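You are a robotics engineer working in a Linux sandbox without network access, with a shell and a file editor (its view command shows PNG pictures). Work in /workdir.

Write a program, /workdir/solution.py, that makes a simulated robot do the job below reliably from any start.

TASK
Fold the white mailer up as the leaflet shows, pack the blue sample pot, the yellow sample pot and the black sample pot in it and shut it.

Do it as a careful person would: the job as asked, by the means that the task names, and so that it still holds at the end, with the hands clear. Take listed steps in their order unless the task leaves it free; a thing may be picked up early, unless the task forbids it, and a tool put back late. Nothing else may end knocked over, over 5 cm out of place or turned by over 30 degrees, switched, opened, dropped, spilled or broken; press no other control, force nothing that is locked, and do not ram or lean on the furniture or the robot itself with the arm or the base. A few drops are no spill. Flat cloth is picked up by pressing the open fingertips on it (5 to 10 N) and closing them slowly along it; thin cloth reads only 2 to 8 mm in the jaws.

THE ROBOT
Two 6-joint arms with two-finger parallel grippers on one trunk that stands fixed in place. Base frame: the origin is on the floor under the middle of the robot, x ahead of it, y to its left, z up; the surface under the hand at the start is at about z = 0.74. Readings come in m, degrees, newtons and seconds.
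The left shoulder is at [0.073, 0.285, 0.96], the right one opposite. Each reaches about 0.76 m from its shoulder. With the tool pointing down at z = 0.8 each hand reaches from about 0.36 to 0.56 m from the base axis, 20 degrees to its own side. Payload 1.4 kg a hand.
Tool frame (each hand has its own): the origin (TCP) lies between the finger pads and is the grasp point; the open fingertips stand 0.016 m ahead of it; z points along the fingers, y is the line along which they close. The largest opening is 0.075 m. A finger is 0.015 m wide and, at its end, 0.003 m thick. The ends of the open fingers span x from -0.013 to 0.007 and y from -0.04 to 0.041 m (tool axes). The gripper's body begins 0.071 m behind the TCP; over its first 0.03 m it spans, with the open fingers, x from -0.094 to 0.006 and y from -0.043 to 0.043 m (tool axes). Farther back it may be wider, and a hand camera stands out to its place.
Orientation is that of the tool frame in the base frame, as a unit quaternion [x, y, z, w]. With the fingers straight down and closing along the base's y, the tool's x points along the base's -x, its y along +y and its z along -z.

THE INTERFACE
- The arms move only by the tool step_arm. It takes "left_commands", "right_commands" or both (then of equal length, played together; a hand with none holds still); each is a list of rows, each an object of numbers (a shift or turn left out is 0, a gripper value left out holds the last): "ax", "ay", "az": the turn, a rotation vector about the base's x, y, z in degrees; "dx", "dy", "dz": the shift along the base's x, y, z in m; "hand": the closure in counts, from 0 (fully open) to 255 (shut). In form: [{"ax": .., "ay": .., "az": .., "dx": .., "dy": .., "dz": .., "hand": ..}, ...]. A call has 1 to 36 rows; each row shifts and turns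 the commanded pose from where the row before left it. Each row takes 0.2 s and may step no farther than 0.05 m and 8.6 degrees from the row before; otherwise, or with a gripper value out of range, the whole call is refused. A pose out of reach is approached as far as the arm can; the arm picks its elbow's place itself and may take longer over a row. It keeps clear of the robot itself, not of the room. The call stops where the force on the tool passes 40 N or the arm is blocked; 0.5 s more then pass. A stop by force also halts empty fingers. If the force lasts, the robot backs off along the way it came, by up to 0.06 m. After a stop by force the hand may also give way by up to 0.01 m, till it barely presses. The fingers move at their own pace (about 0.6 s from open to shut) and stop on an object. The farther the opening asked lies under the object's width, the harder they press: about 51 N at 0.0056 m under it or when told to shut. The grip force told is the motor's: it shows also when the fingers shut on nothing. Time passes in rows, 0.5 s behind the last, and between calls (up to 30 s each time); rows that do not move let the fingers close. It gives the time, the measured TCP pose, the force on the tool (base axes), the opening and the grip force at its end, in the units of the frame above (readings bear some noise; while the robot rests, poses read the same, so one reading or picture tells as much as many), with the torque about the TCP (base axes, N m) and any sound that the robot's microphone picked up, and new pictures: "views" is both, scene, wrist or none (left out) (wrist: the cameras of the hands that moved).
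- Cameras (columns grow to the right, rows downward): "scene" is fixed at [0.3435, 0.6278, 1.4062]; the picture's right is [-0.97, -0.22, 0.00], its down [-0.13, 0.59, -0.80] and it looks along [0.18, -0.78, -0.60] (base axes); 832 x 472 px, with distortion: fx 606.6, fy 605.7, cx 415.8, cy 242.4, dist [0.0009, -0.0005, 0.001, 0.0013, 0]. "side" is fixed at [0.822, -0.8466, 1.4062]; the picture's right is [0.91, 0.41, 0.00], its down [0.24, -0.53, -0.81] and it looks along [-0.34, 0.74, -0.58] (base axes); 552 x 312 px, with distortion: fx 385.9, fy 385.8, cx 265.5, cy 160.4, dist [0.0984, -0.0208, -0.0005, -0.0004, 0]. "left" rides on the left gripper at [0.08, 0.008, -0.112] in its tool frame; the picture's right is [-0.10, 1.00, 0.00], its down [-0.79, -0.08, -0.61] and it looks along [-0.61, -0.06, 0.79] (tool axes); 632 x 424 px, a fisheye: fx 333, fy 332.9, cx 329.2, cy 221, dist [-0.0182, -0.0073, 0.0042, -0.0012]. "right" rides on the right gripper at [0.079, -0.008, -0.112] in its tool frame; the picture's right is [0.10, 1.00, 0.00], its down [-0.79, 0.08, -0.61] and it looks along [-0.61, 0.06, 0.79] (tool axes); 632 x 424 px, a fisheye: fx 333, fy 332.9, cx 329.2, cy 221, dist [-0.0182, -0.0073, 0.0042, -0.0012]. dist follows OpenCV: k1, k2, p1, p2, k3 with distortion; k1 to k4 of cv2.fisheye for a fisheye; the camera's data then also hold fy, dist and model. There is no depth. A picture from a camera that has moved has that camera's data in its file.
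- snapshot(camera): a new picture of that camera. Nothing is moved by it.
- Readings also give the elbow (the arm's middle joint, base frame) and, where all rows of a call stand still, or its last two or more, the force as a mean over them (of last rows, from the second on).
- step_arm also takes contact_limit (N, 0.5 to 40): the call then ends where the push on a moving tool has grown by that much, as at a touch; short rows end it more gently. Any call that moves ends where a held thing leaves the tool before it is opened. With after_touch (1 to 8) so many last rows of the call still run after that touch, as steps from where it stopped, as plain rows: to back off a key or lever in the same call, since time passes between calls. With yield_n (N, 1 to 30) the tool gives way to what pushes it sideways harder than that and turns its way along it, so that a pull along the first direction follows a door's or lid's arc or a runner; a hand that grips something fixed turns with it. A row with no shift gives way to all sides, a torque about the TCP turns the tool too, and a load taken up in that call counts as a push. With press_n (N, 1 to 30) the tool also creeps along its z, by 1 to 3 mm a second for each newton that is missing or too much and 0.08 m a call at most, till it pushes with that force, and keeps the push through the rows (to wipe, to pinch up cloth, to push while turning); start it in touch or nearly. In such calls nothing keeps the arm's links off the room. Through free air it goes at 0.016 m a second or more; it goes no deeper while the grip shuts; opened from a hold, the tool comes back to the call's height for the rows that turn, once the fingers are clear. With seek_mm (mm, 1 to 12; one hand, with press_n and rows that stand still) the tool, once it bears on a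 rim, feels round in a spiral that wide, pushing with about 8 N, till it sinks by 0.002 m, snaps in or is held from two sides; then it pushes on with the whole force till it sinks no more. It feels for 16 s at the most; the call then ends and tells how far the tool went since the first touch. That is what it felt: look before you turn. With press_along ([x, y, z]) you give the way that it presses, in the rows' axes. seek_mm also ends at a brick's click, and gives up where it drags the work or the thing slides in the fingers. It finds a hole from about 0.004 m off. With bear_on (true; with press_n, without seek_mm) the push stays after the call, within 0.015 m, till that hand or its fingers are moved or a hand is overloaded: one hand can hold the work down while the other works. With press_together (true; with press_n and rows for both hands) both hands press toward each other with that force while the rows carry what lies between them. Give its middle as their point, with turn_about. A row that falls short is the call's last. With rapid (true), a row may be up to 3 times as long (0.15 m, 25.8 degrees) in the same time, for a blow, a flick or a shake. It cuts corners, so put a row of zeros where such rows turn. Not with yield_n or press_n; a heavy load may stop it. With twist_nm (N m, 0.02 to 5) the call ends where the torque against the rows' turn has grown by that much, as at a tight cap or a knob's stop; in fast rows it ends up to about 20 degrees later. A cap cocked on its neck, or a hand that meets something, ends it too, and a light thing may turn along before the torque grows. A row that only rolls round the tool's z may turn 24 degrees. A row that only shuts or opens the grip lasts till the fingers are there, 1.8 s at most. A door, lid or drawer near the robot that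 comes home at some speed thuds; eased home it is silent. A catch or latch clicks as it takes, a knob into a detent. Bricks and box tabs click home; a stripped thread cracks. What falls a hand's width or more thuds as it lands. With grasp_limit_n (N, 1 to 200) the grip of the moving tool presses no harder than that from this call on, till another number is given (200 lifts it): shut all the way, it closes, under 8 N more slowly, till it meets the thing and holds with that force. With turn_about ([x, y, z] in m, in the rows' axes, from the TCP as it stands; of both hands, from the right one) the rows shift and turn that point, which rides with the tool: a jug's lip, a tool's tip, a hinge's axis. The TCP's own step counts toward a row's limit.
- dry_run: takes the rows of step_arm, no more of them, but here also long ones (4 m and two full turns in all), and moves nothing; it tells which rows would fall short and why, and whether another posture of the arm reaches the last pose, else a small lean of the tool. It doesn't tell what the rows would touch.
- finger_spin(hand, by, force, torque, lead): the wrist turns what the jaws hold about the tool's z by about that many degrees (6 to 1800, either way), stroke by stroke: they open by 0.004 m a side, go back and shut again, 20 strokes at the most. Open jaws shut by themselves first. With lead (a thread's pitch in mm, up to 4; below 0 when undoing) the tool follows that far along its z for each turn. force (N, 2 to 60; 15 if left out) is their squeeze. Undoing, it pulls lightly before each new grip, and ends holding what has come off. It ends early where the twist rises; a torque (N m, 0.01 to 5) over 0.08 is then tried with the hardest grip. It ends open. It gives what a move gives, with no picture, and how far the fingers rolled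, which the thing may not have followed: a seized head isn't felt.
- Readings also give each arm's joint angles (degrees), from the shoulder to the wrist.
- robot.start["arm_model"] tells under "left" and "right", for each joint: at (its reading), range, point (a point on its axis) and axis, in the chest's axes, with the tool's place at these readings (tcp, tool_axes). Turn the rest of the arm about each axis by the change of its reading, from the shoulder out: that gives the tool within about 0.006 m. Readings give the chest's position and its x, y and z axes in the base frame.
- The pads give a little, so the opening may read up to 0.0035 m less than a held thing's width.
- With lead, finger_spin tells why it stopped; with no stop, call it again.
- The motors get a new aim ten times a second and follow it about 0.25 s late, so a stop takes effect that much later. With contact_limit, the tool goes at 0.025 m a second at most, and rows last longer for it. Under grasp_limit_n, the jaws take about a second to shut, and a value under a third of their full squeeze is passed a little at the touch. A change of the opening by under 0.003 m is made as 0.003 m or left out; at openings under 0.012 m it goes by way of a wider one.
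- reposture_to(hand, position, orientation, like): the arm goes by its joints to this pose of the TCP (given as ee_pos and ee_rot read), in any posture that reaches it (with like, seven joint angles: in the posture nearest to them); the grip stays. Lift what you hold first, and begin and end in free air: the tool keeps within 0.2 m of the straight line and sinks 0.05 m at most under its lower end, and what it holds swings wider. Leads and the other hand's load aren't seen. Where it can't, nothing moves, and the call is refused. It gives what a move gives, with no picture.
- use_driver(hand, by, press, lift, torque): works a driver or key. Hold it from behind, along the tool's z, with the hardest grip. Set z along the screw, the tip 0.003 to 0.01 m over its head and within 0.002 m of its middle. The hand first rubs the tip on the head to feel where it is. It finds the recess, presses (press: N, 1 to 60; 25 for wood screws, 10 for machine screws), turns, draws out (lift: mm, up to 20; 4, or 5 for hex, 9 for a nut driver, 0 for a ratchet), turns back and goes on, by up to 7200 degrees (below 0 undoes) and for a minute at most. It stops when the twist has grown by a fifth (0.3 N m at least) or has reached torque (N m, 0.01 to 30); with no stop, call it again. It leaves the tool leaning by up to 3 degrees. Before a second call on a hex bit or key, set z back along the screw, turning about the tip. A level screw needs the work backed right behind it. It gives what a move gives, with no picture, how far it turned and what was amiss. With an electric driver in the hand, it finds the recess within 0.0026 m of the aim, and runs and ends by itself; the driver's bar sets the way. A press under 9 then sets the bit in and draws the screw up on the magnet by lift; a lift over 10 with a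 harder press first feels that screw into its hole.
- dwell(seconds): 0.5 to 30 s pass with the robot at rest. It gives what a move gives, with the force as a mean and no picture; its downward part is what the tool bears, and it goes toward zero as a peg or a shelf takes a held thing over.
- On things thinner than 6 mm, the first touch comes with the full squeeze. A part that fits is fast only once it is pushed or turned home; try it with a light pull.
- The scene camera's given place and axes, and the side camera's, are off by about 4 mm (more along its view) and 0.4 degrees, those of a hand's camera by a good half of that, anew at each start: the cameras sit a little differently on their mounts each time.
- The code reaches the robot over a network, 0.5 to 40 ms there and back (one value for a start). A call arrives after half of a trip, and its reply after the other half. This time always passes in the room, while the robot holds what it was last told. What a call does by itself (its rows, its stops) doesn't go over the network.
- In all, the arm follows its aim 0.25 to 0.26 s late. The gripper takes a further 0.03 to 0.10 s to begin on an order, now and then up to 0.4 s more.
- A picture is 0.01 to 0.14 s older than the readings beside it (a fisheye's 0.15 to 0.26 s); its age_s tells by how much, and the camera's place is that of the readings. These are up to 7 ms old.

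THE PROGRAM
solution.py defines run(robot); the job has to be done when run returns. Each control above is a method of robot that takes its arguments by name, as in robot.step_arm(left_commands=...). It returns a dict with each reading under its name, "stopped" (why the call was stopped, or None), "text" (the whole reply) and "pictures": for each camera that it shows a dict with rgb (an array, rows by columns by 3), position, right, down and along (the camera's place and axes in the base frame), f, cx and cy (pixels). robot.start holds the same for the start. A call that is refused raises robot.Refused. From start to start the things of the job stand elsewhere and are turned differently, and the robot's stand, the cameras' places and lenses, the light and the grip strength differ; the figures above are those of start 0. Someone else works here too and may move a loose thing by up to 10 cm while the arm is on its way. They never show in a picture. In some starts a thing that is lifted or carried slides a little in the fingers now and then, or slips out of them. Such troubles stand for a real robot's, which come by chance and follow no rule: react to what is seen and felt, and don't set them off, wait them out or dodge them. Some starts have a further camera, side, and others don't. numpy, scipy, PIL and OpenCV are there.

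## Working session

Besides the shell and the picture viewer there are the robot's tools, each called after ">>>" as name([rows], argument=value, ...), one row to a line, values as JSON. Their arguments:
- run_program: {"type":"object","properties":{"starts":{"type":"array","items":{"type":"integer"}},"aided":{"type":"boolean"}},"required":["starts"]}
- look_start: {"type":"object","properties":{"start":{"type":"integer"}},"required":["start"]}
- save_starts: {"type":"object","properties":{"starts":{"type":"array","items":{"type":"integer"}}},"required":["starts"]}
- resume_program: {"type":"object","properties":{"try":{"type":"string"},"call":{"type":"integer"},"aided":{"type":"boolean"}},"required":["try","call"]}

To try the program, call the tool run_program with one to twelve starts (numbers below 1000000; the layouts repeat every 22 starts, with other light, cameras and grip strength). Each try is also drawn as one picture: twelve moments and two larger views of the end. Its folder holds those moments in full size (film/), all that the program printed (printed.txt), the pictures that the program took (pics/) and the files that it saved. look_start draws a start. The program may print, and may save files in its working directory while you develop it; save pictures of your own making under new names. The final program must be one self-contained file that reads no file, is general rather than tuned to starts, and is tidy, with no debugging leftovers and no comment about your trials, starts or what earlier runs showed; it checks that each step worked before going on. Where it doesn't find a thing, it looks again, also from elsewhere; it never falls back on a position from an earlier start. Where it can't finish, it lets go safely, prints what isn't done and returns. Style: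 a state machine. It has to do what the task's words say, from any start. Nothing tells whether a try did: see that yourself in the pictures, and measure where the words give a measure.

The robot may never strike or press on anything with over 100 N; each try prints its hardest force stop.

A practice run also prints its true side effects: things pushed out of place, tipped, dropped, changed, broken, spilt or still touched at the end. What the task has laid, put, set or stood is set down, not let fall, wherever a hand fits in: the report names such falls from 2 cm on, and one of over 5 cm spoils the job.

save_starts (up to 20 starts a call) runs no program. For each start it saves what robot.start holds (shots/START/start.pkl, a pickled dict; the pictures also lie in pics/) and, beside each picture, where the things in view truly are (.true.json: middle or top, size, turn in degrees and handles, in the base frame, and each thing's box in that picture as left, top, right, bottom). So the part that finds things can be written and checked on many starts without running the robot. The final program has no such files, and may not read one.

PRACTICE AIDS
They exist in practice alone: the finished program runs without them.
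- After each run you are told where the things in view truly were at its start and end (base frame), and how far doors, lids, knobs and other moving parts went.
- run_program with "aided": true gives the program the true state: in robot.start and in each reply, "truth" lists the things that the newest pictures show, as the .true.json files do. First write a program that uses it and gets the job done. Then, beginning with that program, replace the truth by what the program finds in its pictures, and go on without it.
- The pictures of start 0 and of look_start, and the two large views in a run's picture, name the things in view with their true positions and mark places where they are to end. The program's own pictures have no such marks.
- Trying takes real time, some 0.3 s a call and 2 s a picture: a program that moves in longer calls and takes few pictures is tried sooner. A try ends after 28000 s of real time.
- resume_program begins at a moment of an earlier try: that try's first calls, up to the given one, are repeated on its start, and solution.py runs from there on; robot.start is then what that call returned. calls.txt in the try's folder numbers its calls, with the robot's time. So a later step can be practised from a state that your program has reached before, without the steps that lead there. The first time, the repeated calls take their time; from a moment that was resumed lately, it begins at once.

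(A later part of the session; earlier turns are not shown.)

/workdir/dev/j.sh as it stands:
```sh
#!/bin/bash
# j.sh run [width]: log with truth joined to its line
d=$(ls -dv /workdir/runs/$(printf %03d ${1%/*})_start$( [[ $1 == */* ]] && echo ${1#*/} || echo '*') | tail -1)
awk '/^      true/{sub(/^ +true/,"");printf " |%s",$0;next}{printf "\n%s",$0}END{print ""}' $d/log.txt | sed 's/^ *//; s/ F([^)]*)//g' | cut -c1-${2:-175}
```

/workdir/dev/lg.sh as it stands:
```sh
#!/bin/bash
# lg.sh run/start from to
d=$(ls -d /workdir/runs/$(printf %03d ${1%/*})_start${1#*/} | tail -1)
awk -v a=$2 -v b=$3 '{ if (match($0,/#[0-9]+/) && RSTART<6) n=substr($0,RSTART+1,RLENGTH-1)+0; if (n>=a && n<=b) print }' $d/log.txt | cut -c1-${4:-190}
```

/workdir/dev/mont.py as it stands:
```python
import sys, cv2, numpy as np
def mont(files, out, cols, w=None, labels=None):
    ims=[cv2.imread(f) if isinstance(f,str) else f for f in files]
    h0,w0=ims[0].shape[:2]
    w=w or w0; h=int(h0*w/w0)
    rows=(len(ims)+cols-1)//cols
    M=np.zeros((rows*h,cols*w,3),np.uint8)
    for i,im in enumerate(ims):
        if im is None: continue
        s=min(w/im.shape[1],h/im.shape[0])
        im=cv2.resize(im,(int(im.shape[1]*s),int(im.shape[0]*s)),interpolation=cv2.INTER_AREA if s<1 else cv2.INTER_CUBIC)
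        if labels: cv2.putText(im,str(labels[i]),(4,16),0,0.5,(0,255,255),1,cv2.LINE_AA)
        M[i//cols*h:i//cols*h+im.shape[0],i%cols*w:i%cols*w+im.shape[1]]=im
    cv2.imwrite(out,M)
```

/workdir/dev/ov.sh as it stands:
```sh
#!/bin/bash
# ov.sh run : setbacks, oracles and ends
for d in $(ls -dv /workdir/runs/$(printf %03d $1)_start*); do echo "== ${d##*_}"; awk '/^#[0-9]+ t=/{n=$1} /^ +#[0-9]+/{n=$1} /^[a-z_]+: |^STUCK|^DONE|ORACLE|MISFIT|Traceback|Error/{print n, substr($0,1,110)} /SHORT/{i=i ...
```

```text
truly, at the end (base frame, m): white mailer middle [0.446, 0.058, 0.741], turned -80.0 degrees; blue sample pot middle [0.464, 0.09, 0.755], turned 139.0 degrees; white mailer inside top [0.45, 0.059, 0.743], turned -80.0 degrees; yellow sample pot middle [0.461, 0.034, 0.755], turned -132.0 degrees; black sample pot middle [0.421, 0.054, 0.755], turned -8.0 degrees; white mailer left wall top middle [0.431, 0.147, 0.805], turned to 79.4 degrees (shut 90.0, open 0.0); white mailer left front ear middle [0.397, 0.141, 0.772], turned to 89.6 degrees (shut 90.0, open 0.0); white mailer left outer wall middle [0.43, 0.15, 0.773], turned to 89.7 degrees (shut 90.0, open 0.0); white mailer left inner wall middle [0.431, 0.143, 0.775], turned to 99.8 degrees (shut 90.0, open 0.0); white mailer left lid wing middle [0.433, 0.134, 0.779], turned to 103.3 degrees (shut 90.0, open 0.0); white mailer lid middle [0.447, 0.058, 0.802], turned to 91.0 degrees (shut 90.0, open 0.0); white mailer front wall middle [0.385, 0.047, 0.773], turned to 89.2 degrees (shut 90.0, open 0.0); white mailer tuck flap middle [0.388, 0.048, 0.772], turned to 88.6 degrees (shut 90.0, open 0.0); white mailer right front ear middle [0.428, -0.037, 0.772], turned to 89.5 degrees (shut 90.0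, open 0.0); white mailer right wall top middle [0.462, -0.031, 0.805], turned to 82.3 degrees (shut 90.0, open 0.0); white mailer right outer wall middle [0.463, -0.034, 0.773], turned to 89.6 degrees (shut 90.0, open 0.0)
truly, parts that move: white mailer right back ear turns from 90 (shut) to 0 (open) degrees: 0 at the start, 0 to 153.4 on the way, 89.6 at the end; white mailer right lid wing turns from 90 (shut) to 0 (open) degrees: 0 at the start, 0 to 172 on the way, 103.3 at the end; white mailer right outer wall turns from 90 (shut) to 0 (open) degrees: 0 at the start, 0 to 90.4 on the way, 89.6 at the end; white mailer right wall top turns from 90 (shut) to 0 (open) degrees: 0 at the start, -0.1 to 98.1 on the way, 82.3 at the end; white mailer back wall turns from 90 (shut) to 0 (open) degrees: -0 at the start, -0.3 to 91.2 on the way, 91.2 at the end; white mailer right inner wall turns from 90 (shut) to 0 (open) degrees: 0 at the start, 0 to 110.5 on the way, 97 at the end; white mailer lid turns from 90 (shut) to 0 (open) degrees: -0 at the start, -1.6 to 91 on the way, 91 at the end; white mailer right front ear turns from 90 (shut) to 0 (open) degrees: -0 at the start, -27.6 to 147.8 on the way, 89.5 at the end
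DONE #480 t=846 real=1141 end

start 50: the program ran to its end; ended at 889 s after 513 calls; force stops 0; side effects: none; picture: runs/092_start50/film.png
truly, at the start (base frame, m): white mailer middle [0.449, -0.068, 0.741], turned -14.0 degrees; blue sample pot middle [0.325, 0.289, 0.752], turned 78.0 degrees; white mailer inside top [0.45, -0.064, 0.743], turned -14.0 degrees; yellow sample pot middle [0.414, -0.277, 0.752], turned 77.0 degrees; black sample pot middle [0.347, -0.359, 0.752], turned -148.0 degrees; white mailer left inner wall middle [0.261, -0.02, 0.741], turned to 0.0 degrees (shut 90.0, open 0.0); white mailer left back ear middle [0.358, 0.05, 0.741], turned to 0.0 degrees (shut 90.0, open 0.0); white mailer left wall top middle [0.294, -0.029, 0.741], turned to 0.0 degrees (shut 90.0, open 0.0); white mailer left outer wall middle [0.328, -0.037, 0.741], turned to 0.0 degrees (shut 90.0, open 0.0); white mailer front wall middle [0.427, -0.158, 0.741], turned to 0.0 degrees (shut 90.0, open 0.0); white mailer left lid wing middle [0.392, 0.138, 0.741], turned to 0.0 degrees (shut 90.0, open 0.0); white mailer left front ear middle [0.313, -0.128, 0.741], turned to -0.0 degrees (shut 90.0, open 0.0); white mailer right front ear middle [0.541, -0.185, 0.741], turned to -0.0 degrees (shut 90.0, open 0.0); white mailer back wall middle [0.472, 0.023, 0.741], turned to -0.0 degrees (shut 90.0, open 0.0); white mailer lid middle [0.494, 0.111, 0.741], turned to -0.0 degrees (shut 90.0, open 0.0); white mailer right outer wall middle [0.57, -0.098, 0.741], turned to 0.0 degrees (shut 90.0, open 0.0)
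truly, at the end (base frame, m): white mailer middle [0.444, 0.047, 0.741], turned -80.0 degrees; blue sample pot middle [0.466, 0.077, 0.755], turned 92.0 degrees; white mailer inside top [0.448, 0.048, 0.743], turned -80.0 degrees; yellow sample pot middle [0.477, 0.024, 0.755], turned 79.0 degrees; black sample pot middle [0.425, 0.042, 0.755], turned -125.0 degrees; white mailer left wall top middle [0.428, 0.136, 0.805], turned to 79.6 degrees (shut 90.0, open 0.0); white mailer left front ear middle [0.394, 0.13, 0.772], turned to 89.6 degrees (shut 90.0, open 0.0); white mailer left outer wall middle [0.427, 0.139, 0.773], turned to 89.7 degrees (shut 90.0, open 0.0); white mailer left inner wall middle [0.428, 0.132, 0.775], turned to 99.7 degrees (shut 90.0, open 0.0); white mailer left lid wing middle [0.431, 0.123, 0.779], turned to 103.2 degrees (shut 90.0, open 0.0); white mailer left back ear middle [0.461, 0.142, 0.771], turned to 89.6 degrees (shut 90.0, open 0.0); white mailer lid middle [0.444, 0.047, 0.802], turned to 91.1 degrees (shut 90.0, open 0.0); white mailer front wall middle [0.383, 0.036, 0.773], turned to 89.3 degrees (shut 90.0, open 0.0); white mailer tuck flap middle [0.386, 0.037, 0.772], turned to 88.5 degrees (shut 90.0, open 0.0); white mailer right front ear middle [0.426, -0.047, 0.772], turned to 89.5 degrees (shut 90.0, open 0.0); white mailer right wall top middle [0.46, -0.041, 0.805], turned to 80.6 degrees (shut 90.0, open 0.0)
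truly, parts that move: white mailer left inner wall turns from 90 (shut) to 0 (open) degrees: 0 at the start, 0 to 107.9 on the way, 99.7 at the end; white mailer left back ear turns from 90 (shut) to 0 (open) degrees: 0 at the start, 0 to 153.9 on the way, 89.6 at the end; white mailer left wall top turns from 90 (shut) to 0 (open) degrees: 0 at the start, -0.1 to 98.1 on the way, 79.6 at the end; white mailer left outer wall turns from 90 (shut) to 0 (open) degrees: 0 at the start, 0 to 90.4 on the way, 89.7 at the end; white mailer front wall turns from 90 (shut) to 0 (open) degrees: 0 at the start, 0 to 148.5 on the way, 89.3 at the end; white mailer left lid wing turns from 90 (shut) to 0 (open) degrees: 0 at the start, 0 to 172 on the way, 103.2 at the end; white mailer left front ear turns from 90 (shut) to 0 (open) degrees: -0 at the start, -27.9 to 151.2 on the way, 89.6 at the end; white mailer right front ear turns from 90 (shut) to 0 (open) degrees: -0 at the start, -27.9 to 150.5 on the way, 89.5 at the end
DONE #513 t=889 real=1235 end

start 51: the program ran to its end; ended at 876 s after 487 calls; force stops 0; side effects: none; picture: runs/092_start51/film.png
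truly, at the start (base frame, m): white mailer middle [0.431, 0.142, 0.741], turned -103.0 degrees; blue sample pot middle [0.529, 0.451, 0.752], turned 55.0 degrees; white mailer inside top [0.435, 0.141, 0.743], turned -103.0 degrees; yellow sample pot middle [0.501, -0.094, 0.752], turned 172.0 degrees; black sample pot middle [0.678, -0.238, 0.752], turned -1.0 degrees; white mailer front wall middle [0.341, 0.163, 0.741], turned to 0.0 degrees (shut 90.0, open 0.0); white mailer left front ear middle [0.369, 0.277, 0.741], turned to -0.0 degrees (shut 90.0, open 0.0); white mailer left outer wall middle [0.46, 0.263, 0.741], turned to 0.0 degrees (shut 90.0, open 0.0); white mailer right front ear middle [0.315, 0.049, 0.741], turned to -0.0 degrees (shut 90.0, open 0.0); white mailer left wall top middle [0.468, 0.297, 0.741], turned to 0.0 degrees (shut 90.0, open 0.0); white mailer right outer wall middle [0.402, 0.02, 0.741], turned to 0.0 degrees (shut 90.0, open 0.0); white mailer left inner wall middle [0.476, 0.331, 0.741], turned to 0.0 degrees (shut 90.0, open 0.0); white mailer back wall middle [0.522, 0.12, 0.741], turned to -0.0 degrees (shut 90.0, open 0.0); white mailer left back ear middle [0.547, 0.235, 0.741], turned to 0.0 degrees (shut 90.0, open 0.0); white mailer right wall top middle [0.394, -0.014, 0.741], turned to 0.0 degrees (shut 90.0, open 0.0); white mailer right back ear middle [0.493, 0.006, 0.741], turned to 0.0 degrees (shut 90.0, open 0.0)
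truly, at the end (base frame, m): white mailer middle [0.462, 0.045, 0.741], turned -81.0 degrees; blue sample pot middle [0.474, 0.08, 0.755], turned 46.0 degrees; black sample pot middle [0.435, 0.04, 0.755], turned 2.0 degrees; white mailer left wall top middle [0.449, 0.134, 0.805], turned to 79.4 degrees (shut 90.0, open 0.0); white mailer left front ear middle [0.415, 0.129, 0.772], turned to 89.6 degrees (shut 90.0, open 0.0); white mailer left outer wall middle [0.448, 0.137, 0.773], turned to 89.7 degrees (shut 90.0, open 0.0); white mailer left inner wall middle [0.449, 0.13, 0.775], turned to 99.9 degrees (shut 90.0, open 0.0); white mailer left lid wing middle [0.451, 0.121, 0.779], turned to 103.2 degrees (shut 90.0, open 0.0); white mailer left back ear middle [0.482, 0.139, 0.771], turned to 89.6 degrees (shut 90.0, open 0.0); white mailer lid middle [0.462, 0.045, 0.802], turned to 91.1 degrees (shut 90.0, open 0.0); white mailer front wall middle [0.401, 0.036, 0.773], turned to 89.2 degrees (shut 90.0, open 0.0); white mailer tuck flap middle [0.404, 0.036, 0.772], turned to 88.5 degrees (shut 90.0, open 0.0); white mailer right wall top middle [0.476, -0.044, 0.805], turned to 81.8 degrees (shut 90.0, open 0.0); white mailer right outer wall middle [0.476, -0.048, 0.773], turned to 89.6 degrees (shut 90.0, open 0.0); white mailer right inner wall middle [0.475, -0.041, 0.774], turned to 97.4 degrees (shut 90.0, open 0.0); white mailer back wall middle [0.522, 0.054, 0.773], turned to 91.2 degrees (shut 90.0, open 0.0)
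truly, parts that move: white mailer front wall turns from 90 (shut) to 0 (open) degrees: 0 at the start, 0 to 145.7 on the way, 89.2 at the end; white mailer left front ear turns from 90 (shut) to 0 (open) degrees: -0 at the start, -21.1 to 151.6 on the way, 89.6 at the end; white mailer left outer wall turns from 90 (shut) to 0 (open) degrees: 0 at the start, 0 to 90.4 on the way, 89.7 at the end; white mailer right front ear turns from 90 (shut) to 0 (open) degrees: -0 at the start, -21.1 to 148 on the way, 89.5 at the end; white mailer left wall top turns from 90 (shut) to 0 (open) degrees: 0 at the start, 0 to 97.7 on the way, 79.4 at the end; white mailer right outer wall turns from 90 (shut) to 0 (open) degrees: 0 at the start, 0 to 90.4 on the way, 89.6 at the end; white mailer left inner wall turns from 90 (shut) to 0 (open) degrees: 0 at the start, 0 to 106 on the way, 99.9 at the end; white mailer back wall turns from 90 (shut) to 0 (open) degrees: -0 at the start, -0.5 to 91.2 on the way, 91.2 at the end
DONE #487 t=876 real=1165 end

start 52: the program ran to its end; ended at 892 s after 500 calls; force stops 0; side effects: none; picture: runs/092_start52/film.png
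truly, at the start (base frame, m): white mailer middle [0.543, 0.158, 0.741], turned 87.0 degrees; blue sample pot middle [0.393, 0.35, 0.752], turned 178.0 degrees; white mailer inside top [0.539, 0.158, 0.743], turned 87.0 degrees; yellow sample pot middle [0.659, -0.275, 0.752], turned 172.0 degrees; black sample pot middle [0.451, -0.215, 0.752], turned -127.0 degrees; white mailer lid middle [0.358, 0.167, 0.741], turned to -0.0 degrees (shut 90.0, open 0.0); white mailer tuck flap middle [0.271, 0.171, 0.741], turned to -0.0 degrees (shut 90.0, open 0.0); white mailer back wall middle [0.449, 0.163, 0.741], turned to -0.0 degrees (shut 90.0, open 0.0); white mailer right lid wing middle [0.362, 0.272, 0.741], turned to 0.0 degrees (shut 90.0, open 0.0); white mailer left lid wing middle [0.353, 0.061, 0.741], turned to 0.0 degrees (shut 90.0, open 0.0); white mailer right back ear middle [0.456, 0.28, 0.741], turned to 0.0 degrees (shut 90.0, open 0.0); white mailer left back ear middle [0.446, 0.045, 0.741], turned to 0.0 degrees (shut 90.0, open 0.0); white mailer left inner wall middle [0.534, -0.036, 0.741], turned to 0.0 degrees (shut 90.0, open 0.0); white mailer left wall top middle [0.535, -0.001, 0.741], turned to 0.0 degrees (shut 90.0, open 0.0); white mailer right outer wall middle [0.548, 0.283, 0.741], turned to 0.0 degrees (shut 90.0, open 0.0); white mailer left outer wall middle [0.537, 0.033, 0.741], turned to 0.0 degrees (shut 90.0, open 0.0)
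truly, at the end (base frame, m): white mailer middle [0.44, 0.042, 0.741], turned -80.0 degrees; blue sample pot middle [0.454, 0.07, 0.755], turned -179.0 degrees; white mailer inside top [0.444, 0.042, 0.743], turned -80.0 degrees; yellow sample pot middle [0.453, 0.017, 0.755], turned 177.0 degrees; black sample pot middle [0.414, 0.038, 0.755], turned -129.0 degrees; white mailer left wall top middle [0.424, 0.13, 0.805], turned to 79.9 degrees (shut 90.0, open 0.0); white mailer left front ear middle [0.39, 0.124, 0.772], turned to 89.6 degrees (shut 90.0, open 0.0); white mailer left outer wall middle [0.423, 0.134, 0.773], turned to 89.6 degrees (shut 90.0, open 0.0); white mailer left inner wall middle [0.425, 0.127, 0.775], turned to 99.4 degrees (shut 90.0, open 0.0); white mailer left lid wing middle [0.427, 0.117, 0.779], turned to 103.2 degrees (shut 90.0, open 0.0); white mailer left back ear middle [0.457, 0.136, 0.771], turned to 89.6 degrees (shut 90.0, open 0.0); white mailer lid middle [0.44, 0.042, 0.802], turned to 91.2 degrees (shut 90.0, open 0.0); white mailer front wall middle [0.379, 0.031, 0.773], turned to 89.3 degrees (shut 90.0, open 0.0); white mailer tuck flap middle [0.382, 0.031, 0.772], turned to 88.4 degrees (shut 90.0, open 0.0); white mailer right front ear middle [0.421, -0.053, 0.772], turned to 89.5 degrees (shut 90.0, open 0.0); white mailer right wall top middle [0.455, -0.047, 0.805], turned to 81.9 degrees (shut 90.0, open 0.0)
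truly, parts that move: white mailer lid turns from 90 (shut) to 0 (open) degrees: -0 at the start, -1.6 to 91.2 on the way, 91.2 at the end; white mailer tuck flap turns from 90 (shut) to 0 (open) degrees: -0 at the start, -0 to 115.2 on the way, 88.4 at the end; white mailer back wall turns from 90 (shut) to 0 (open) degrees: -0 at the start, -0.3 to 91.2 on the way, 91 at the end; white mailer right lid wing turns from 90 (shut) to 0 (open) degrees: 0 at the start, 0 to 172 on the way, 103.3 at the end; white mailer left lid wing turns from 90 (shut) to 0 (open) degrees: 0 at the start, -0.1 to 172 on the way, 103.2 at the end; white mailer right back ear turns from 90 (shut) to 0 (open) degrees: 0 at the start, 0 to 153.5 on the way, 89.6 at the end; white mailer left back ear turns from 90 (shut) to 0 (open) degrees: 0 at the start, 0 to 153.5 on the way, 89.6 at the end; white mailer left inner wall turns from 90 (shut) to 0 (open) degrees: 0 at the start, -0.1 to 110.4 on the way, 99.4 at the end
DONE #500 t=892 real=1144 end

start 53: the program ran to its end; ended at 305 s after 247 calls; force stops 0; side effects: none; picture: runs/092_start53/film.png
truly, at the start (base frame, m): white mailer middle [0.367, -0.077, 0.741], turned -57.0 degrees; blue sample pot middle [0.37, 0.309, 0.752], turned -81.0 degrees; white mailer inside top [0.37, -0.074, 0.743], turned -57.0 degrees; yellow sample pot middle [0.583, -0.261, 0.752], turned -25.0 degrees; black sample pot middle [0.548, -0.378, 0.752], turned 2.0 degrees; white mailer left wall top middle [0.279, 0.057, 0.741], turned to 0.0 degrees (shut 90.0, open 0.0); white mailer left outer wall middle [0.298, 0.028, 0.741], turned to 0.0 degrees (shut 90.0, open 0.0); white mailer left inner wall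 middle [0.26, 0.086, 0.741], turned to 0.0 degrees (shut 90.0, open 0.0); white mailer left front ear middle [0.226, -0.029, 0.741], turned to -0.0 degrees (shut 90.0, open 0.0); white mailer left back ear middle [0.379, 0.072, 0.741], turned to 0.0 degrees (shut 90.0, open 0.0); white mailer front wall middle [0.29, -0.128, 0.741], turned to 0.0 degrees (shut 90.0, open 0.0); white mailer right front ear middle [0.355, -0.225, 0.741], turned to -0.0 degrees (shut 90.0, open 0.0); white mailer back wall middle [0.445, -0.025, 0.741], turned to -0.0 degrees (shut 90.0, open 0.0); white mailer left lid wing middle [0.464, 0.113, 0.741], turned to 0.0 degrees (shut 90.0, open 0.0); white mailer right outer wall middle [0.436, -0.181, 0.741], turned to 0.0 degrees (shut 90.0, open 0.0); white mailer right wall top middle [0.455, -0.21, 0.741], turned to 0.0 degrees (shut 90.0, open 0.0)
truly, at the end (base frame, m): white mailer middle [0.367, -0.075, 0.741], turned -56.0 degrees; blue sample pot middle [0.589, 0.397, 0.752], turned -74.0 degrees; white mailer inside top [0.371, -0.073, 0.743], turned -56.0 degrees; yellow sample pot middle [0.59, -0.256, 0.752], turned -19.0 degrees; black sample pot middle [0.548, -0.378, 0.752], turned 2.0 degrees; white mailer right front ear middle [0.357, -0.223, 0.742], turned to 0.0 degrees (shut 90.0, open 0.0); white mailer right inner wall middle [0.476, -0.236, 0.742], turned to 0.0 degrees (shut 90.0, open 0.0); white mailer right wall top middle [0.456, -0.208, 0.742], turned to 0.0 degrees (shut 90.0, open 0.0); white mailer right outer wall middle [0.437, -0.179, 0.742], turned to 0.0 degrees (shut 90.0, open 0.0); white mailer front wall middle [0.29, -0.127, 0.742], turned to -0.0 degrees (shut 90.0, open 0.0); white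 mailer left lid wing middle [0.463, 0.116, 0.742], turned to 0.0 degrees (shut 90.0, open 0.0); white mailer left inner wall middle [0.259, 0.086, 0.742], turned to -0.0 degrees (shut 90.0, open 0.0); white mailer left back ear middle [0.378, 0.074, 0.742], turned to 0.0 degrees (shut 90.0, open 0.0); white mailer right back ear middle [0.509, -0.121, 0.742], turned to 0.0 degrees (shut 90.0, open 0.0); white mailer left wall top middle [0.278, 0.058, 0.742], turned to 0.0 degrees (shut 90.0, open 0.0); white mailer left outer wall middle [0.298, 0.029, 0.742], turned to 0.0 degrees (shut 90.0, open 0.0)
truly, parts that move: white mailer left wall top turns from 90 (shut) to 0 (open) degrees: 0 at the start, 0 to 0 on the way, 0 at the end; white mailer left outer wall turns from 90 (shut) to 0 (open) degrees: 0 at the start, 0 to 0 on the way, 0 at the end; white mailer left inner wall turns from 90 (shut) to 0 (open) degrees: 0 at the start, 0 to 0 on the way, -0 at the end; white mailer left front ear turns from 90 (shut) to 0 (open) degrees: -0 at the start, -0 to -0 on the way, -0 at the end; white mailer left back ear turns from 90 (shut) to 0 (open) degrees: 0 at the start, 0 to 0 on the way, 0 at the end; white mailer front wall turns from 90 (shut) to 0 (open) degrees: 0 at the start, 0 to 0 on the way, -0 at the end; white mailer right front ear turns from 90 (shut) to 0 (open) degrees: -0 at the start, -0 to -0 on the way, 0 at the end; white mailer back wall turns from 90 (shut) to 0 (open) degrees: -0 at the start, -0 to -0 on the way, 0 at the end
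   #247 r(-174 -227 168) o(-33 16 1.9) e(5 -4 8) F(-4 3 -2) w74.9 #247 t=305 real=321 end

start 61: the program ran to its end; ended at 946 s after 559 calls; force stops 0; side effects: none; picture: runs/092_start61/film.png
truly, at the start (base frame, m): white mailer middle [0.447, 0.221, 0.741], turned 85.0 degrees; blue sample pot middle [0.26, 0.443, 0.752], turned 153.0 degrees; white mailer inside top [0.443, 0.222, 0.743], turned 85.0 degrees; yellow sample pot middle [0.435, -0.225, 0.752], turned -123.0 degrees; black sample pot middle [0.592, -0.187, 0.752], turned 147.0 degrees; white mailer lid middle [0.263, 0.236, 0.741], turned to -0.0 degrees (shut 90.0, open 0.0); white mailer back wall middle [0.354, 0.229, 0.741], turned to -0.0 degrees (shut 90.0, open 0.0); white mailer right lid wing middle [0.27, 0.341, 0.741], turned to 0.0 degrees (shut 90.0, open 0.0); white mailer right back ear middle [0.365, 0.346, 0.741], turned to 0.0 degrees (shut 90.0, open 0.0); white mailer tuck flap middle [0.176, 0.243, 0.741], turned to -0.0 degrees (shut 90.0, open 0.0); white mailer left inner wall middle [0.431, 0.028, 0.741], turned to 0.0 degrees (shut 90.0, open 0.0); white mailer left lid wing middle [0.253, 0.131, 0.741], turned to 0.0 degrees (shut 90.0, open 0.0); white mailer left back ear middle [0.346, 0.112, 0.741], turned to 0.0 degrees (shut 90.0, open 0.0); white mailer left wall top middle [0.434, 0.062, 0.741], turned to 0.0 degrees (shut 90.0, open 0.0); white mailer right outer wall middle [0.457, 0.346, 0.741], turned to 0.0 degrees (shut 90.0, open 0.0); white mailer left outer wall middle [0.437, 0.097, 0.741], turned to 0.0 degrees (shut 90.0, open 0.0)
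truly, at the end (base frame, m): white mailer middle [0.344, -0.254, 0.741], turned -89.0 degrees; blue sample pot middle [0.551, 0.496, 0.752], turned 106.0 degrees; white mailer inside top [0.348, -0.253, 0.743], turned -89.0 degrees; yellow sample pot middle [0.57, -0.402, 0.752], turned -144.0 degrees; black sample pot middle [0.499, -0.394, 0.752], turned 128.0 degrees; white mailer right wall top middle [0.346, -0.344, 0.805], turned to 80.6 degrees (shut 90.0, open 0.0); white mailer right lid wing middle [0.418, -0.357, 0.865], turned to 1.1 degrees (shut 90.0, open 0.0); white mailer right front ear middle [0.311, -0.345, 0.773], turned to 89.5 degrees (shut 90.0, open 0.0); white mailer right inner wall middle [0.346, -0.34, 0.775], turned to 98.7 degrees (shut 90.0, open 0.0); white mailer right outer wall middle [0.346, -0.347, 0.773], turned to 89.6 degrees (shut 90.0, open 0.0); white mailer right back ear middle [0.383, -0.343, 0.774], turned to 89.5 degrees (shut 90.0, open 0.0); white mailer lid middle [0.415, -0.252, 0.864], turned to 0.3 degrees (shut 90.0, open 0.0); white mailer tuck flap middle [0.422, -0.252, 0.951], turned to 0.2 degrees (shut 90.0, open 0.0); white mailer front wall middle [0.281, -0.255, 0.773], turned to 87.9 degrees (shut 90.0, open 0.0); white mailer back wall middle [0.408, -0.252, 0.773], turned to 85.2 degrees (shut 90.0, open 0.0); white mailer left lid wing middle [0.413, -0.146, 0.865], turned to -0.8 degrees (shut 90.0, open 0.0)
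truly, parts that move: white mailer lid turns from 90 (shut) to 0 (open) degrees: -0 at the start, -0 to 0.3 on the way, 0.3 at the end; white mailer back wall turns from 90 (shut) to 0 (open) degrees: -0 at the start, -0.4 to 90 on the way, 85.2 at the end; white mailer right lid wing turns from 90 (shut) to 0 (open) degrees: 0 at the start, 0 to 1.4 on the way, 1.1 at the end; white mailer right back ear turns from 90 (shut) to 0 (open) degrees: 0 at the start, 0 to 153.1 on the way, 89.5 at the end; white mailer tuck flap turns from 90 (shut) to 0 (open) degrees: -0 at the start, -0 to 0.3 on the way, 0.2 at the end; white mailer left inner wall turns from 90 (shut) to 0 (open) degrees: 0 at the start, 0 to 13 on the way, 0.3 at the end; white mailer left lid wing turns from 90 (shut) to 0 (open) degrees: 0 at the start, -5.5 to 1.3 on the way, -0.8 at the end; white mailer left back ear turns from 90 (shut) to 0 (open) degrees: 0 at the start, 0 to 153.9 on the way, 44.2 at the end
   #554 r(-5 -380 164) o(8 16 -0.3) e(-2 -2 4) F(-2 -0 1) w74.7 #554 t=946 real=1326 end

start 62: the program ran to its end; ended at 858 s after 481 calls; force stops 0; side effects: none; picture: runs/092_start62/film.png
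truly, at the start (base frame, m): white mailer middle [0.472, 0.069, 0.741], turned 161.0 degrees; blue sample pot middle [0.457, 0.253, 0.752], turned 131.0 degrees; white mailer inside top [0.471, 0.065, 0.743], turned 161.0 degrees; yellow sample pot middle [0.656, -0.401, 0.752], turned -163.0 degrees; black sample pot middle [0.444, -0.396, 0.752], turned -121.0 degrees; white mailer tuck flap middle [0.385, -0.189, 0.741], turned to -0.0 degrees (shut 90.0, open 0.0); white mailer lid middle [0.413, -0.106, 0.741], turned to -0.0 degrees (shut 90.0, open 0.0); white mailer right lid wing middle [0.313, -0.073, 0.741], turned to 0.0 degrees (shut 90.0, open 0.0); white mailer right inner wall middle [0.288, 0.131, 0.741], turned to 0.0 degrees (shut 90.0, open 0.0); white mailer right wall top middle [0.321, 0.12, 0.741], turned to 0.0 degrees (shut 90.0, open 0.0); white mailer right back ear middle [0.332, 0.02, 0.741], turned to 0.0 degrees (shut 90.0, open 0.0); white mailer right outer wall middle [0.354, 0.109, 0.741], turned to 0.0 degrees (shut 90.0, open 0.0); white mailer left lid wing middle [0.513, -0.14, 0.741], turned to 0.0 degrees (shut 90.0, open 0.0); white mailer right front ear middle [0.39, 0.194, 0.741], turned to -0.0 degrees (shut 90.0, open 0.0); white mailer back wall middle [0.443, -0.019, 0.741], turned to -0.0 degrees (shut 90.0, open 0.0); white mailer left back ear middle [0.554, -0.055, 0.741], turned to 0.0 degrees (shut 90.0, open 0.0)
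truly, at the end (base frame, m): white mailer middle [0.452, 0.054, 0.741], turned -79.0 degrees; blue sample pot middle [0.467, 0.085, 0.755], turned 151.0 degrees; white mailer inside top [0.456, 0.055, 0.743], turned -79.0 degrees; yellow sample pot middle [0.484, 0.033, 0.755], turned -143.0 degrees; white mailer left wall top middle [0.435, 0.142, 0.805], turned to 81.1 degrees (shut 90.0, open 0.0); white mailer left front ear middle [0.401, 0.136, 0.772], turned to 89.5 degrees (shut 90.0, open 0.0); white mailer left outer wall middle [0.434, 0.146, 0.773], turned to 89.6 degrees (shut 90.0, open 0.0); white mailer left inner wall middle [0.436, 0.139, 0.775], turned to 98.1 degrees (shut 90.0, open 0.0); white mailer left lid wing middle [0.438, 0.129, 0.779], turned to 103.2 degrees (shut 90.0, open 0.0); white mailer left back ear middle [0.468, 0.149, 0.771], turned to 89.6 degrees (shut 90.0, open 0.0); white mailer lid middle [0.452, 0.054, 0.802], turned to 91.0 degrees (shut 90.0, open 0.0); white mailer front wall middle [0.391, 0.042, 0.773], turned to 89.2 degrees (shut 90.0, open 0.0); white mailer tuck flap middle [0.394, 0.043, 0.772], turned to 88.6 degrees (shut 90.0, open 0.0); white mailer right front ear middle [0.436, -0.041, 0.772], turned to 89.5 degrees (shut 90.0, open 0.0); white mailer right wall top middle [0.469, -0.035, 0.805], turned to 80.9 degrees (shut 90.0, open 0.0); white mailer back wall middle [0.512, 0.065, 0.773], turned to 91.2 degrees (shut 90.0, open 0.0)
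truly, parts that move: white mailer tuck flap turns from 90 (shut) to 0 (open) degrees: -0 at the start, -0 to 115.2 on the way, 88.6 at the end; white mailer lid turns from 90 (shut) to 0 (open) degrees: -0 at the start, -1.4 to 91 on the way, 91 at the end; white mailer right lid wing turns from 90 (shut) to 0 (open) degrees: 0 at the start, 0 to 172 on the way, 103.3 at the end; white mailer right inner wall turns from 90 (shut) to 0 (open) degrees: 0 at the start, -0.1 to 107.1 on the way, 98.4 at the end; white mailer right wall top turns from 90 (shut) to 0 (open) degrees: 0 at the start, -0.1 to 98.1 on the way, 80.9 at the end; white mailer right back ear turns from 90 (shut) to 0 (open) degrees: 0 at the start, 0 to 154.4 on the way, 89.6 at the end; white mailer right outer wall turns from 90 (shut) to 0 (open) degrees: 0 at the start, 0 to 90.4 on the way, 89.6 at the end; white mailer left lid wing turns from 90 (shut) to 0 (open) degrees: 0 at the start, 0 to 172 on the way, 103.2 at the end
DONE #481 t=858 real=1201 end
```

```bash
cd /workdir; dev/ov.sh 92 | cut -c1-150 | head -90
```

```text
== start44
#445   MISFIT lW 84/103 rW 84/103 
#446 DONE
== start45
#173   MISFIT lfe 0/-12 rfe 1/-12 
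#181   MISFIT rfe 0/-12 
#446   MISFIT rW 72/103 
#447 DONE
== start46
#291 fold_back_ear: the right back ear does not stay up
#565   MISFIT rW 71/103 
#566 DONE
== start47
#460   MISFIT l 84/91 lW 84/103 rW 84/103 
#472   MISFIT rW 84/103 
#473 DONE
== start48
#165 raise_front_wall: stopped in row 2 (left hand): the force on the tool passed its limit at 40 N (the readings a
#186   MISFIT lfe 1/-11 
#464   MISFIT lW 87/103 rW 84/103 
#476   MISFIT rW 90/103 
#477 DONE
== start49
#479   MISFIT lW 84/103 rW 71/103 
#480 DONE
== start50
#125 clear_pots: the yellow pot is not in the jaws
#157 clear_pots: the pot slipped out
#236   MISFIT lfe 0/-12 rfe 0/-12 
#244   MISFIT rfe 0/-12 
#463 ! left hand SHORT: row 8 (row 8: joint 6 at its end (1 is at the shoulder); short by 0.003 m and 2.0 degrees)
#512   MISFIT rW 72/103 
#513 DONE
== start51
#100  right hand SHORT: row 11 (row 11: the arm can't take that pose from this posture; short by 0.013 m and 1.0 degrees)
#103  right hand SHORT: row 3 (row 3: the arm can't take that pose from this posture; short by 0.018 m and 0.0 degrees)
#341 ! left hand SHORT: row 9 (row 9: joint 4 at its end (1 is at the shoulder); short by 0.015 m and 4.0 degrees)
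#464  right hand SHORT: row 12 (row 12: the arm can't take that pose from this posture; short by 0.004 m and 0.0 degrees)
#486   MISFIT rW 84/103 
#487 DONE
== start52
#221   MISFIT lfe 0/-12 
#229   MISFIT lfe -0/-12 rfe 1/-11 
#232   MISFIT lfe -0/-12 
    x3
#499   MISFIT rW 72/103 
#500 DONE
== start53
#103  right hand SHORT: row 2 (row 2: the arm can't take that pose from this posture; short by 0.004 m and 0.0 degrees)
#105 clear_pots: stopped in row 4 (right hand): the arm was blocked; the commanded pose is now the measured one
#129  right hand SHORT: row 2 (row 2: the arm can't take that pose from this posture; short by 0.007 m and 0.0 degrees)
#131 clear_pots: stopped in row 4 (right hand): the arm was blocked; the commanded pose is now the measured one
#136  right hand SHORT: row 2 (row 2: the arm can't take that pose from this posture; short by 0.029 m and 2.0 degrees)
#140 clear_pots: stopped in row 9 (right hand): the arm was blocked; the commanded pose is now the measured one
#163  right hand SHORT: row 2 (row 2: the arm can't take that pose from this posture; short by 0.004 m and 0.0 degrees)
#165  right hand SHORT: row 1 (row 1: the arm can't take that pose from this posture; short by 0.008 m and 0.0 degrees)
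#167 clear_pots: the yellow pot is not in the jaws
#171  right hand SHORT: row 4 (row 4: the arm can't take that pose from this posture; short by 0.014 m and 4.0 degrees)
#173  right hand SHORT: row 1 (row 1: the arm can't take that pose from this posture; short by 0.01 m and 4.0 degrees)
#193  right hand SHORT: row 2 (row 2: the arm can't take that pose from this posture; short by 0.006 m and 0.0 degrees)
#196 clear_pots: the yellow pot is not in the jaws
#201  right hand SHORT: row 3 (row 3: the arm can't take that pose from this posture; short by 0.014 m and 0.0 degrees)
#221  right hand SHORT: row 2 (row 2: the arm can't take that pose from this posture; short by 0.004 m and 0.0 degrees)
#223  right hand SHORT: row 1 (row 1: the arm can't take that pose from this posture; short by 0.01 m and 0.0 degrees)
#225 clear_pots: the yellow pot is not in the jaws
#229  right hand SHORT: row 4 (row 4: the arm can't take that pose from this posture; short by 0.015 m and 4.0 degrees)
#231  right hand SHORT: row 1 (row 1: joint 4 at its end (1 is at the shoulder); short by 0.01 m and 0.0 degrees)
#235 clear_pots: stopped in row 9 (right hand): the arm was blocked; the commanded pose is now the measured one
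#241 STUCK clear_pots it kept failing
== start61
#238   MISFIT lfe 1/-13 
#246   MISFIT lfe 0/-13 rfe 1/-12 
#249   MISFIT lfe -1/-13 rfe 1/-12 
#258   MISFIT rfe 1/-12 
    x2
#384  right hand SHORT: row 5 (row 5: the arm would meet the other arm; short by 0.004 m and 0.0 degrees)
#386  right hand SHORT: row 3 (row 3: the arm would meet the other arm; short by 0.005 m and 1.0 degrees)
#390  right hand SHORT: row 4 (row 4: the arm would meet the other arm; short by 0.004 m and 1.0 degrees)
#393  right hand SHORT: row 1 (row 1: the arm would meet the other arm; short by 0.011 m and 3.0 degrees)
#396 ! left hand SHORT: row 1 (row 1: the arm would meet the other arm; short by 0.024 m and 5.0 degrees) right hand SHORT: row 1 (row 
#400  right hand SHORT: row 3 (row 3: the arm would meet the other arm; short by 0.014 m and 0.0 degrees)
#413 roll_side: the mailer was not found
    x8
#548 STUCK roll_side it kept failing
== start62
#207   MISFIT rfe 0/-12 
#215   MISFIT lfe -0/-12 
#480   MISFIT lW 84/103 rW 72/103 
#481 DONE
```

```bash
cd /workdir; dev/j.sh 92/53 170 | awk '/== clear_pots/{c++} c>=1' | head -70
```

```text
#71 t=105 real=115 == clear_pots right
#72 l(157 295 190) o(27 12 -0.3) e(-2 -2 0) w74.9 r(-123 -137 190) o(-93 12 0.0) e(1 1 -0) w74.6
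#76 l(264 313 190) o(-28 28 0.2) e(0 0 1) w74.9 r(-95 -240 190) o(-38 28 -0.5) e(1 0 -0) w74.6
#79 pots far 690.0 blue(366 309)err(3 -1) yellow(573 -261)err(-2 -0) black(539 -376)err(-1 1)
#80 l(198 327 74) o(-28 15 -0.3) e(2 -2 1) w74.9
#82 l(214 319 8) o(-28 15 -0.2) e(1 -1 2) w74.9
#83 l(213 319 6) o(-28 15 -0.1) e(0 -0 0) w41.6
#84 l(446 272 48) o(-21 15 0.0) e(1 -1 2) w41.6
#85 l(446 272 8) o(-21 15 -0.1) e(1 -0 3) w41.6
#86 l(446 272 84) o(-21 15 -0.1) e(-0 -0 -2) w74.6
#86 t=126 real=139 == clear_pots right
#87 l(161 294 191) o(27 12 -0.5) e(3 -3 1) w74.6 r(-125 -142 190) o(-93 12 -0.1) e(1 -3 -0) w74.6
#91 l(265 311 191) o(-28 28 0.3) e(1 -2 1) w74.6 r(-95 -241 191) o(-38 28 -0.3) e(0 -0 1) w74.6
#94 pots far 690.0 blue(589 390)err(7 -8) yellow(573 -259)err(-2 1) black(537 -377)err(-2 0)
#95 r(57 -259 65) o(-30 13 -0.2) e(-4 1 -8) w74.6
#97 r(20 -238 79) o(-30 17 -0.2) e(2 -3 5) w74.6
#99 r(93 -276 78) o(-30 24 -0.2) e(-0 -1 5) w74.6
#101 r(50 -255 70) o(-30 15 -0.2) e(1 -2 -4) w74.6
#103 r(79 -270 43) o(-30 14 -0.3) e(-4 2 37) w74.6 ! right hand SHORT: row 2 (row 2: the arm can't take that pose from this posture; short by 0.004 m and 0.0 degrees)
#104 anchor right 
#105 r(70 -265 -4) o(-30 11 -0.4) e(-12 6 -8) w74.6 ! stopped in row 4 (right hand): the arm was blocked; the commanded pose
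clear_pots: stopped in row 4 (right hand): the arm was blocked; the commanded pose is now the measured one
#106 l(241 322 240) o(-28 28 0.2) e(1 -2 -3) w74.6
#107 l(241 322 240) o(-28 28 0.2) e(0 -1 -0) w74.6
#108 l(214 380 162) o(-33 15 0.0) e(1 -2 2) w74.6
#109 r(86 -273 86) o(-30 20 -0.3) e(10 -6 7) w74.6
#110 r(91 -279 132) o(-30 22 0.1) e(6 -5 6) w74.6
#111 r(-169 -225 164) o(-33 20 -0.5) e(8 -3 1) w74.6 ! stopped in row 7 (right hand): the arm was blocked; the commanded pose
#112 r(-190 -209 209) o(-33 17 -0.1) e(-3 5 -9) w74.6 ! stopped in row 4 (right hand): the arm was blocked; the commanded pose
#112 t=153 real=171 == clear_pots right
#113 l(160 300 190) o(27 12 -0.4) e(1 2 -0) w74.6 r(-129 -140 188) o(-93 12 -1.3) e(-4 -1 -1) w74.6
#117 l(264 313 192) o(-28 28 0.1) e(-0 0 2) w74.6 r(-94 -245 199) o(-38 29 -0.3) e(2 -4 9) w74.6
#120 pots far 690.0 blue(589 390)err(7 -8) yellow(572 -261)err(-3 -1) black(537 -377)err(-3 -0)
#121 r(57 -263 72) o(-31 14 -0.5) e(-2 -2 -1) w74.6
#123 r(25 -244 88) o(-31 18 -0.4) e(6 -7 13) w74.6
#125 r(95 -284 82) o(-30 25 -0.3) e(2 -6 8) w74.6
#127 r(52 -258 76) o(-30 16 -0.6) e(2 -4 2) w74.6
#129 r(80 -274 49) o(-30 15 -0.3) e(-7 0 43) w74.6 ! right hand SHORT: row 2 (row 2: the arm can't take that pose from this posture; short by 0.007 m and 0.0 degrees)
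#130 anchor right 
#131 r(58 -260 -32) o(-30 8 -0.6) e(-27 13 -35) w74.6 ! stopped in row 4 (right hand): the arm was blocked; the commanded pose
clear_pots: stopped in row 4 (right hand): the arm was blocked; the commanded pose is now the measured one
#132 l(239 328 244) o(-27 28 0.2) e(0 1 -1) w74.6
#133 l(239 328 243) o(-27 28 0.2) e(-0 0 -0) w74.6
#134 l(214 381 160) o(-33 15 0.2) e(1 -0 0) w74.6
#135 r(74 -268 62) o(-30 15 -0.3) e(16 -9 23) w74.6
#136 r(67 -263 69) o(-30 12 -0.3) e(-7 5 -53) w74.6 ! right hand SHORT: row 2 (row 2: the arm can't take that pose from this posture; short by 0.029 m and 2.0 degrees)
#137 anchor right 
#138 r(-160 -239 171) o(-33 23 -2.3) e(17 -16 6) w74.6 ! stopped in row 6 (right hand): the arm was blocked (hand on the robot'
#139 r(-177 -225 224) o(-33 23 -2.5) e(1 -0 -3) w74.6 ! stopped in row 4 (right hand): the arm was blocked; the commanded pose
#139 t=181 real=203 == clear_pots right
#140 l(159 298 190) o(27 12 -0.6) e(-1 0 0) w74.6 r(-136 -136 184) o(-93 10 -1.5) e(-11 3 -5) w74.6 ! stopped in row 9 (right hand): the arm was blocked; the commanded po
clear_pots: stopped in row 9 (right hand): the arm was blocked; the commanded pose is now the measured one
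#141 l(147 292 246) o(27 12 -0.2) e(-0 -1 -3) w74.6
#142 l(147 292 246) o(27 11 -0.3) e(-0 -0 -0) w74.6
#143 l(214 381 162) o(-33 15 0.1) e(1 -1 2) w74.6
#144 r(-125 -130 249) o(-93 12 1.1) e(7 -4 3) w74.6
#145 r(-121 -132 254) o(-93 12 2.2) e(4 -2 5) w74.6
#146 r(-173 -225 169) o(-33 16 1.0) e(6 -3 9) w74.6
#146 t=193 real=210 == clear_pots right
#147 l(159 298 191) o(27 12 -0.2) e(-0 1 1) w74.6 r(-118 -142 197) o(-93 12 1.5) e(7 -4 7) w74.6
#151 l(263 313 192) o(-28 28 0.3) e(-0 1 2) w74.6 r(-90 -242 199) o(-38 29 0.8) e(6 -2 8) w74.6
#154 pots far 690.0 blue(589 390)err(7 -8) yellow(572 -259)err(-2 1) black(537 -375)err(-2 2)
#155 r(59 -261 67) o(-30 13 1.2) e(-1 -1 -5) w74.6
#157 r(21 -239 83) o(-30 17 1.2) e(6 -4 9) w74.6
#159 r(82 -274 76) o(-30 20 1.3) e(3 -3 3) w74.6
#161 r(37 -248 76) o(-30 16 1.3) e(6 -3 2) w74.6
#163 r(75 -266 53) o(-30 14 1.2) e(-26 16 49) w74.6 ! right hand SHORT: row 2 (row 2: the arm can't take that pose from this posture; short by 0.004 m and 0.0 degrees)
#164 anchor right 
#165 r(58 -260 22) o(-30 9 1.2) e(-42 23 20) w74.6 ! right hand SHORT: row 1 (row 1: the arm can't take that pose from this posture; short by 0.008 m and 0.0 degrees)
#166 anchor right 
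```

```bash
cd /workdir; dev/lg.sh 92/53 1 113 260 | sed -n '1,5p;28,75p' | cut -c1-260; python3 dev/sv.py 92/53 95-103 -t none -c 2 -w 632
```

```text
   #1 l(328 360 161) o(0 15 0.4) e(-1 -0 1) F(4 2 1) w74.9 r(330 -359 160) o(-0 15 -0.3) e(0 2 -0) F(0 0 0) w74.9
#2 t=2 real=7 == calibrate right
   #3 l(126 294 189) o(-92 28 -0.2) e(1 2 -1) F(1 0 -1) w74.9
   #5 l(75 219 189) o(-93 28 -0.6) e(-1 2 -1) F(0 1 0) w74.9
   #7 l(26 143 191) o(-94 28 -0.4) e(-1 2 1) F(0 2 -0) w74.9
   #52 r(102 -9 72) o(28 30 -0.1) e(1 2 1) F(-2 2 1) w74.9
   #54 r(101 -105 61) o(-13 25 -20.0) e(2 -0 1) F(-2 -0 1) w0.0
   #56 r(113 -102 85) o(67 9 -24.9) e(-0 0 -5) F(1 1 -1) w74.9
   #58 r(-19 -123 53) o(57 20 -0.1) e(1 0 -2) F(2 -1 -1) w0.0
   #60 r(-47 -57 102) o(37 -13 8.4) e(0 0 1) F(-2 -0 0) w74.9
   #62 r(-9 -106 57) o(-23 14 19.5) e(1 0 -3) F(1 -1 -0) w0.0
   #64 r(66 -48 61) o(92 15 -20.0) e(2 -1 2) F(-1 0 -0) w74.9
   #66 r(-8 2 70) o(-48 1 -0.3) e(3 -0 -0) F(-1 0 0) w0.0
   #68 r(-178 -222 157) o(-33 15 -0.6) e(1 -0 -3) F(3 -3 0) w74.6
   #69 l(10 170 189) o(-93 28 0.1) e(0 0 -1) F(-0 1 -1) w74.9 r(-149 -80 190) o(26 28 -0.5) e(2 -2 -0) F(-0 -1 0) w74.6
  #71 look (359 -76 33) moved(-1 0 -0) sup 0.90 err[ 6.2 -5.   0. ] 
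  cal 5/2.8 2/0.4 1/0.1 2/0.1 3/0.2 2/0.3 1/0.1 3/0.4 3/0.6 1/0.2 0/0.1 0/0.1 14/7.2 4/0.5 3/0.2 5/0.9 4/0.3 7/0.4 2/0.2 2/0.2 1/0.1 1/0.1 2/0.2 2/0.2 1/0.1 1/0.2 1/0.2 0/0.1
  gauge (-8 1)
#71 t=105 real=115 == clear_pots right
   #72 l(157 295 190) o(27 12 -0.3) e(-2 -2 0) F(-1 0 -0) w74.9 r(-123 -137 190) o(-93 12 0.0) e(1 1 -0) F(-0 1 -1) w74.6
   #76 l(264 313 190) o(-28 28 0.2) e(0 0 1) F(-3 1 0) w74.9 r(-95 -240 190) o(-38 28 -0.5) e(1 0 -0) F(1 -0 -1) w74.6
  #79 pots far 690.0 blue(366 309)err(3 -1) yellow(573 -261)err(-2 -0) black(539 -376)err(-1 1)
   #80 l(198 327 74) o(-28 15 -0.3) e(2 -2 1) F(-3 1 1) w74.9
   #82 l(214 319 8) o(-28 15 -0.2) e(1 -1 2) F(1 1 2) w74.9
   #83 l(213 319 6) o(-28 15 -0.1) e(0 -0 0) F(0 -1 0) w41.6
   #84 l(446 272 48) o(-21 15 0.0) e(1 -1 2) F(-5 1 1) w41.6
   #85 l(446 272 8) o(-21 15 -0.1) e(1 -0 3) F(6 -3 -2) w41.6
   #86 l(446 272 84) o(-21 15 -0.1) e(-0 -0 -2) F(7 -3 0) w74.6
#86 t=126 real=139 == clear_pots right
   #87 l(161 294 191) o(27 12 -0.5) e(3 -3 1) F(2 -1 1) w74.6 r(-125 -142 190) o(-93 12 -0.1) e(1 -3 -0) F(-0 0 0) w74.6
   #91 l(265 311 191) o(-28 28 0.3) e(1 -2 1) F(3 -1 2) w74.6 r(-95 -241 191) o(-38 28 -0.3) e(0 -0 1) F(-1 1 1) w74.6
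  #94 pots far 690.0 blue(589 390)err(7 -8) yellow(573 -259)err(-2 1) black(537 -377)err(-2 0)
   #95 r(57 -259 65) o(-30 13 -0.2) e(-4 1 -8) F(9 -6 1) w74.6
   #97 r(20 -238 79) o(-30 17 -0.2) e(2 -3 5) F(-8 3 -1) w74.6
   #99 r(93 -276 78) o(-30 24 -0.2) e(-0 -1 5) F(3 -2 1) w74.6
   #101 r(50 -255 70) o(-30 15 -0.2) e(1 -2 -4) F(-1 0 -1) w74.6
   #103 r(79 -270 43) o(-30 14 -0.3) e(-4 2 37) F(-3 2 0) w74.6 ! right hand SHORT: row 2 (row 2: the arm can't take that pose from this posture; short by 0.004 m and 0.0 degrees)
  #104 anchor right 
   #105 r(70 -265 -4) o(-30 11 -0.4) e(-12 6 -8) F(2 -1 -0) w74.6 ! stopped in row 4 (right hand): the arm was blocked; the commanded pose
clear_pots: stopped in row 4 (right hand): the arm was blocked; the commanded pose is now the measured one
   #106 l(241 322 240) o(-28 28 0.2) e(1 -2 -3) F(1 -0 0) w74.6
   #107 l(241 322 240) o(-28 28 0.2) e(0 -1 -0) F(-1 0 0) w74.6
   #108 l(214 380 162) o(-33 15 0.0) e(1 -2 2) F(1 -1 2) w74.6
   #109 r(86 -273 86) o(-30 20 -0.3) e(10 -6 7) F(-4 2 -1) w74.6
   #110 r(91 -279 132) o(-30 22 0.1) e(6 -5 6) F(-2 1 2) w74.6
   #111 r(-169 -225 164) o(-33 20 -0.5) e(8 -3 1) F(-3 4 -3) w74.6 ! stopped in row 7 (right hand): the arm was blocked; the commanded pose
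   #112 r(-190 -209 209) o(-33 17 -0.1) e(-3 5 -9) F(-1 1 -1) w74.6 ! stopped in row 4 (right hand): the arm was blocked; the commanded pose
#112 t=153 real=171 == clear_pots right
   #113 l(160 300 190) o(27 12 -0.4) e(1 2 -0) F(-1 2 -1) w74.6 r(-129 -140 188) o(-93 12 -1.3) e(-4 -1 -1) F(-3 1 -3) w74.6
['96 right', '98 right', '100 right', '102 right']
```

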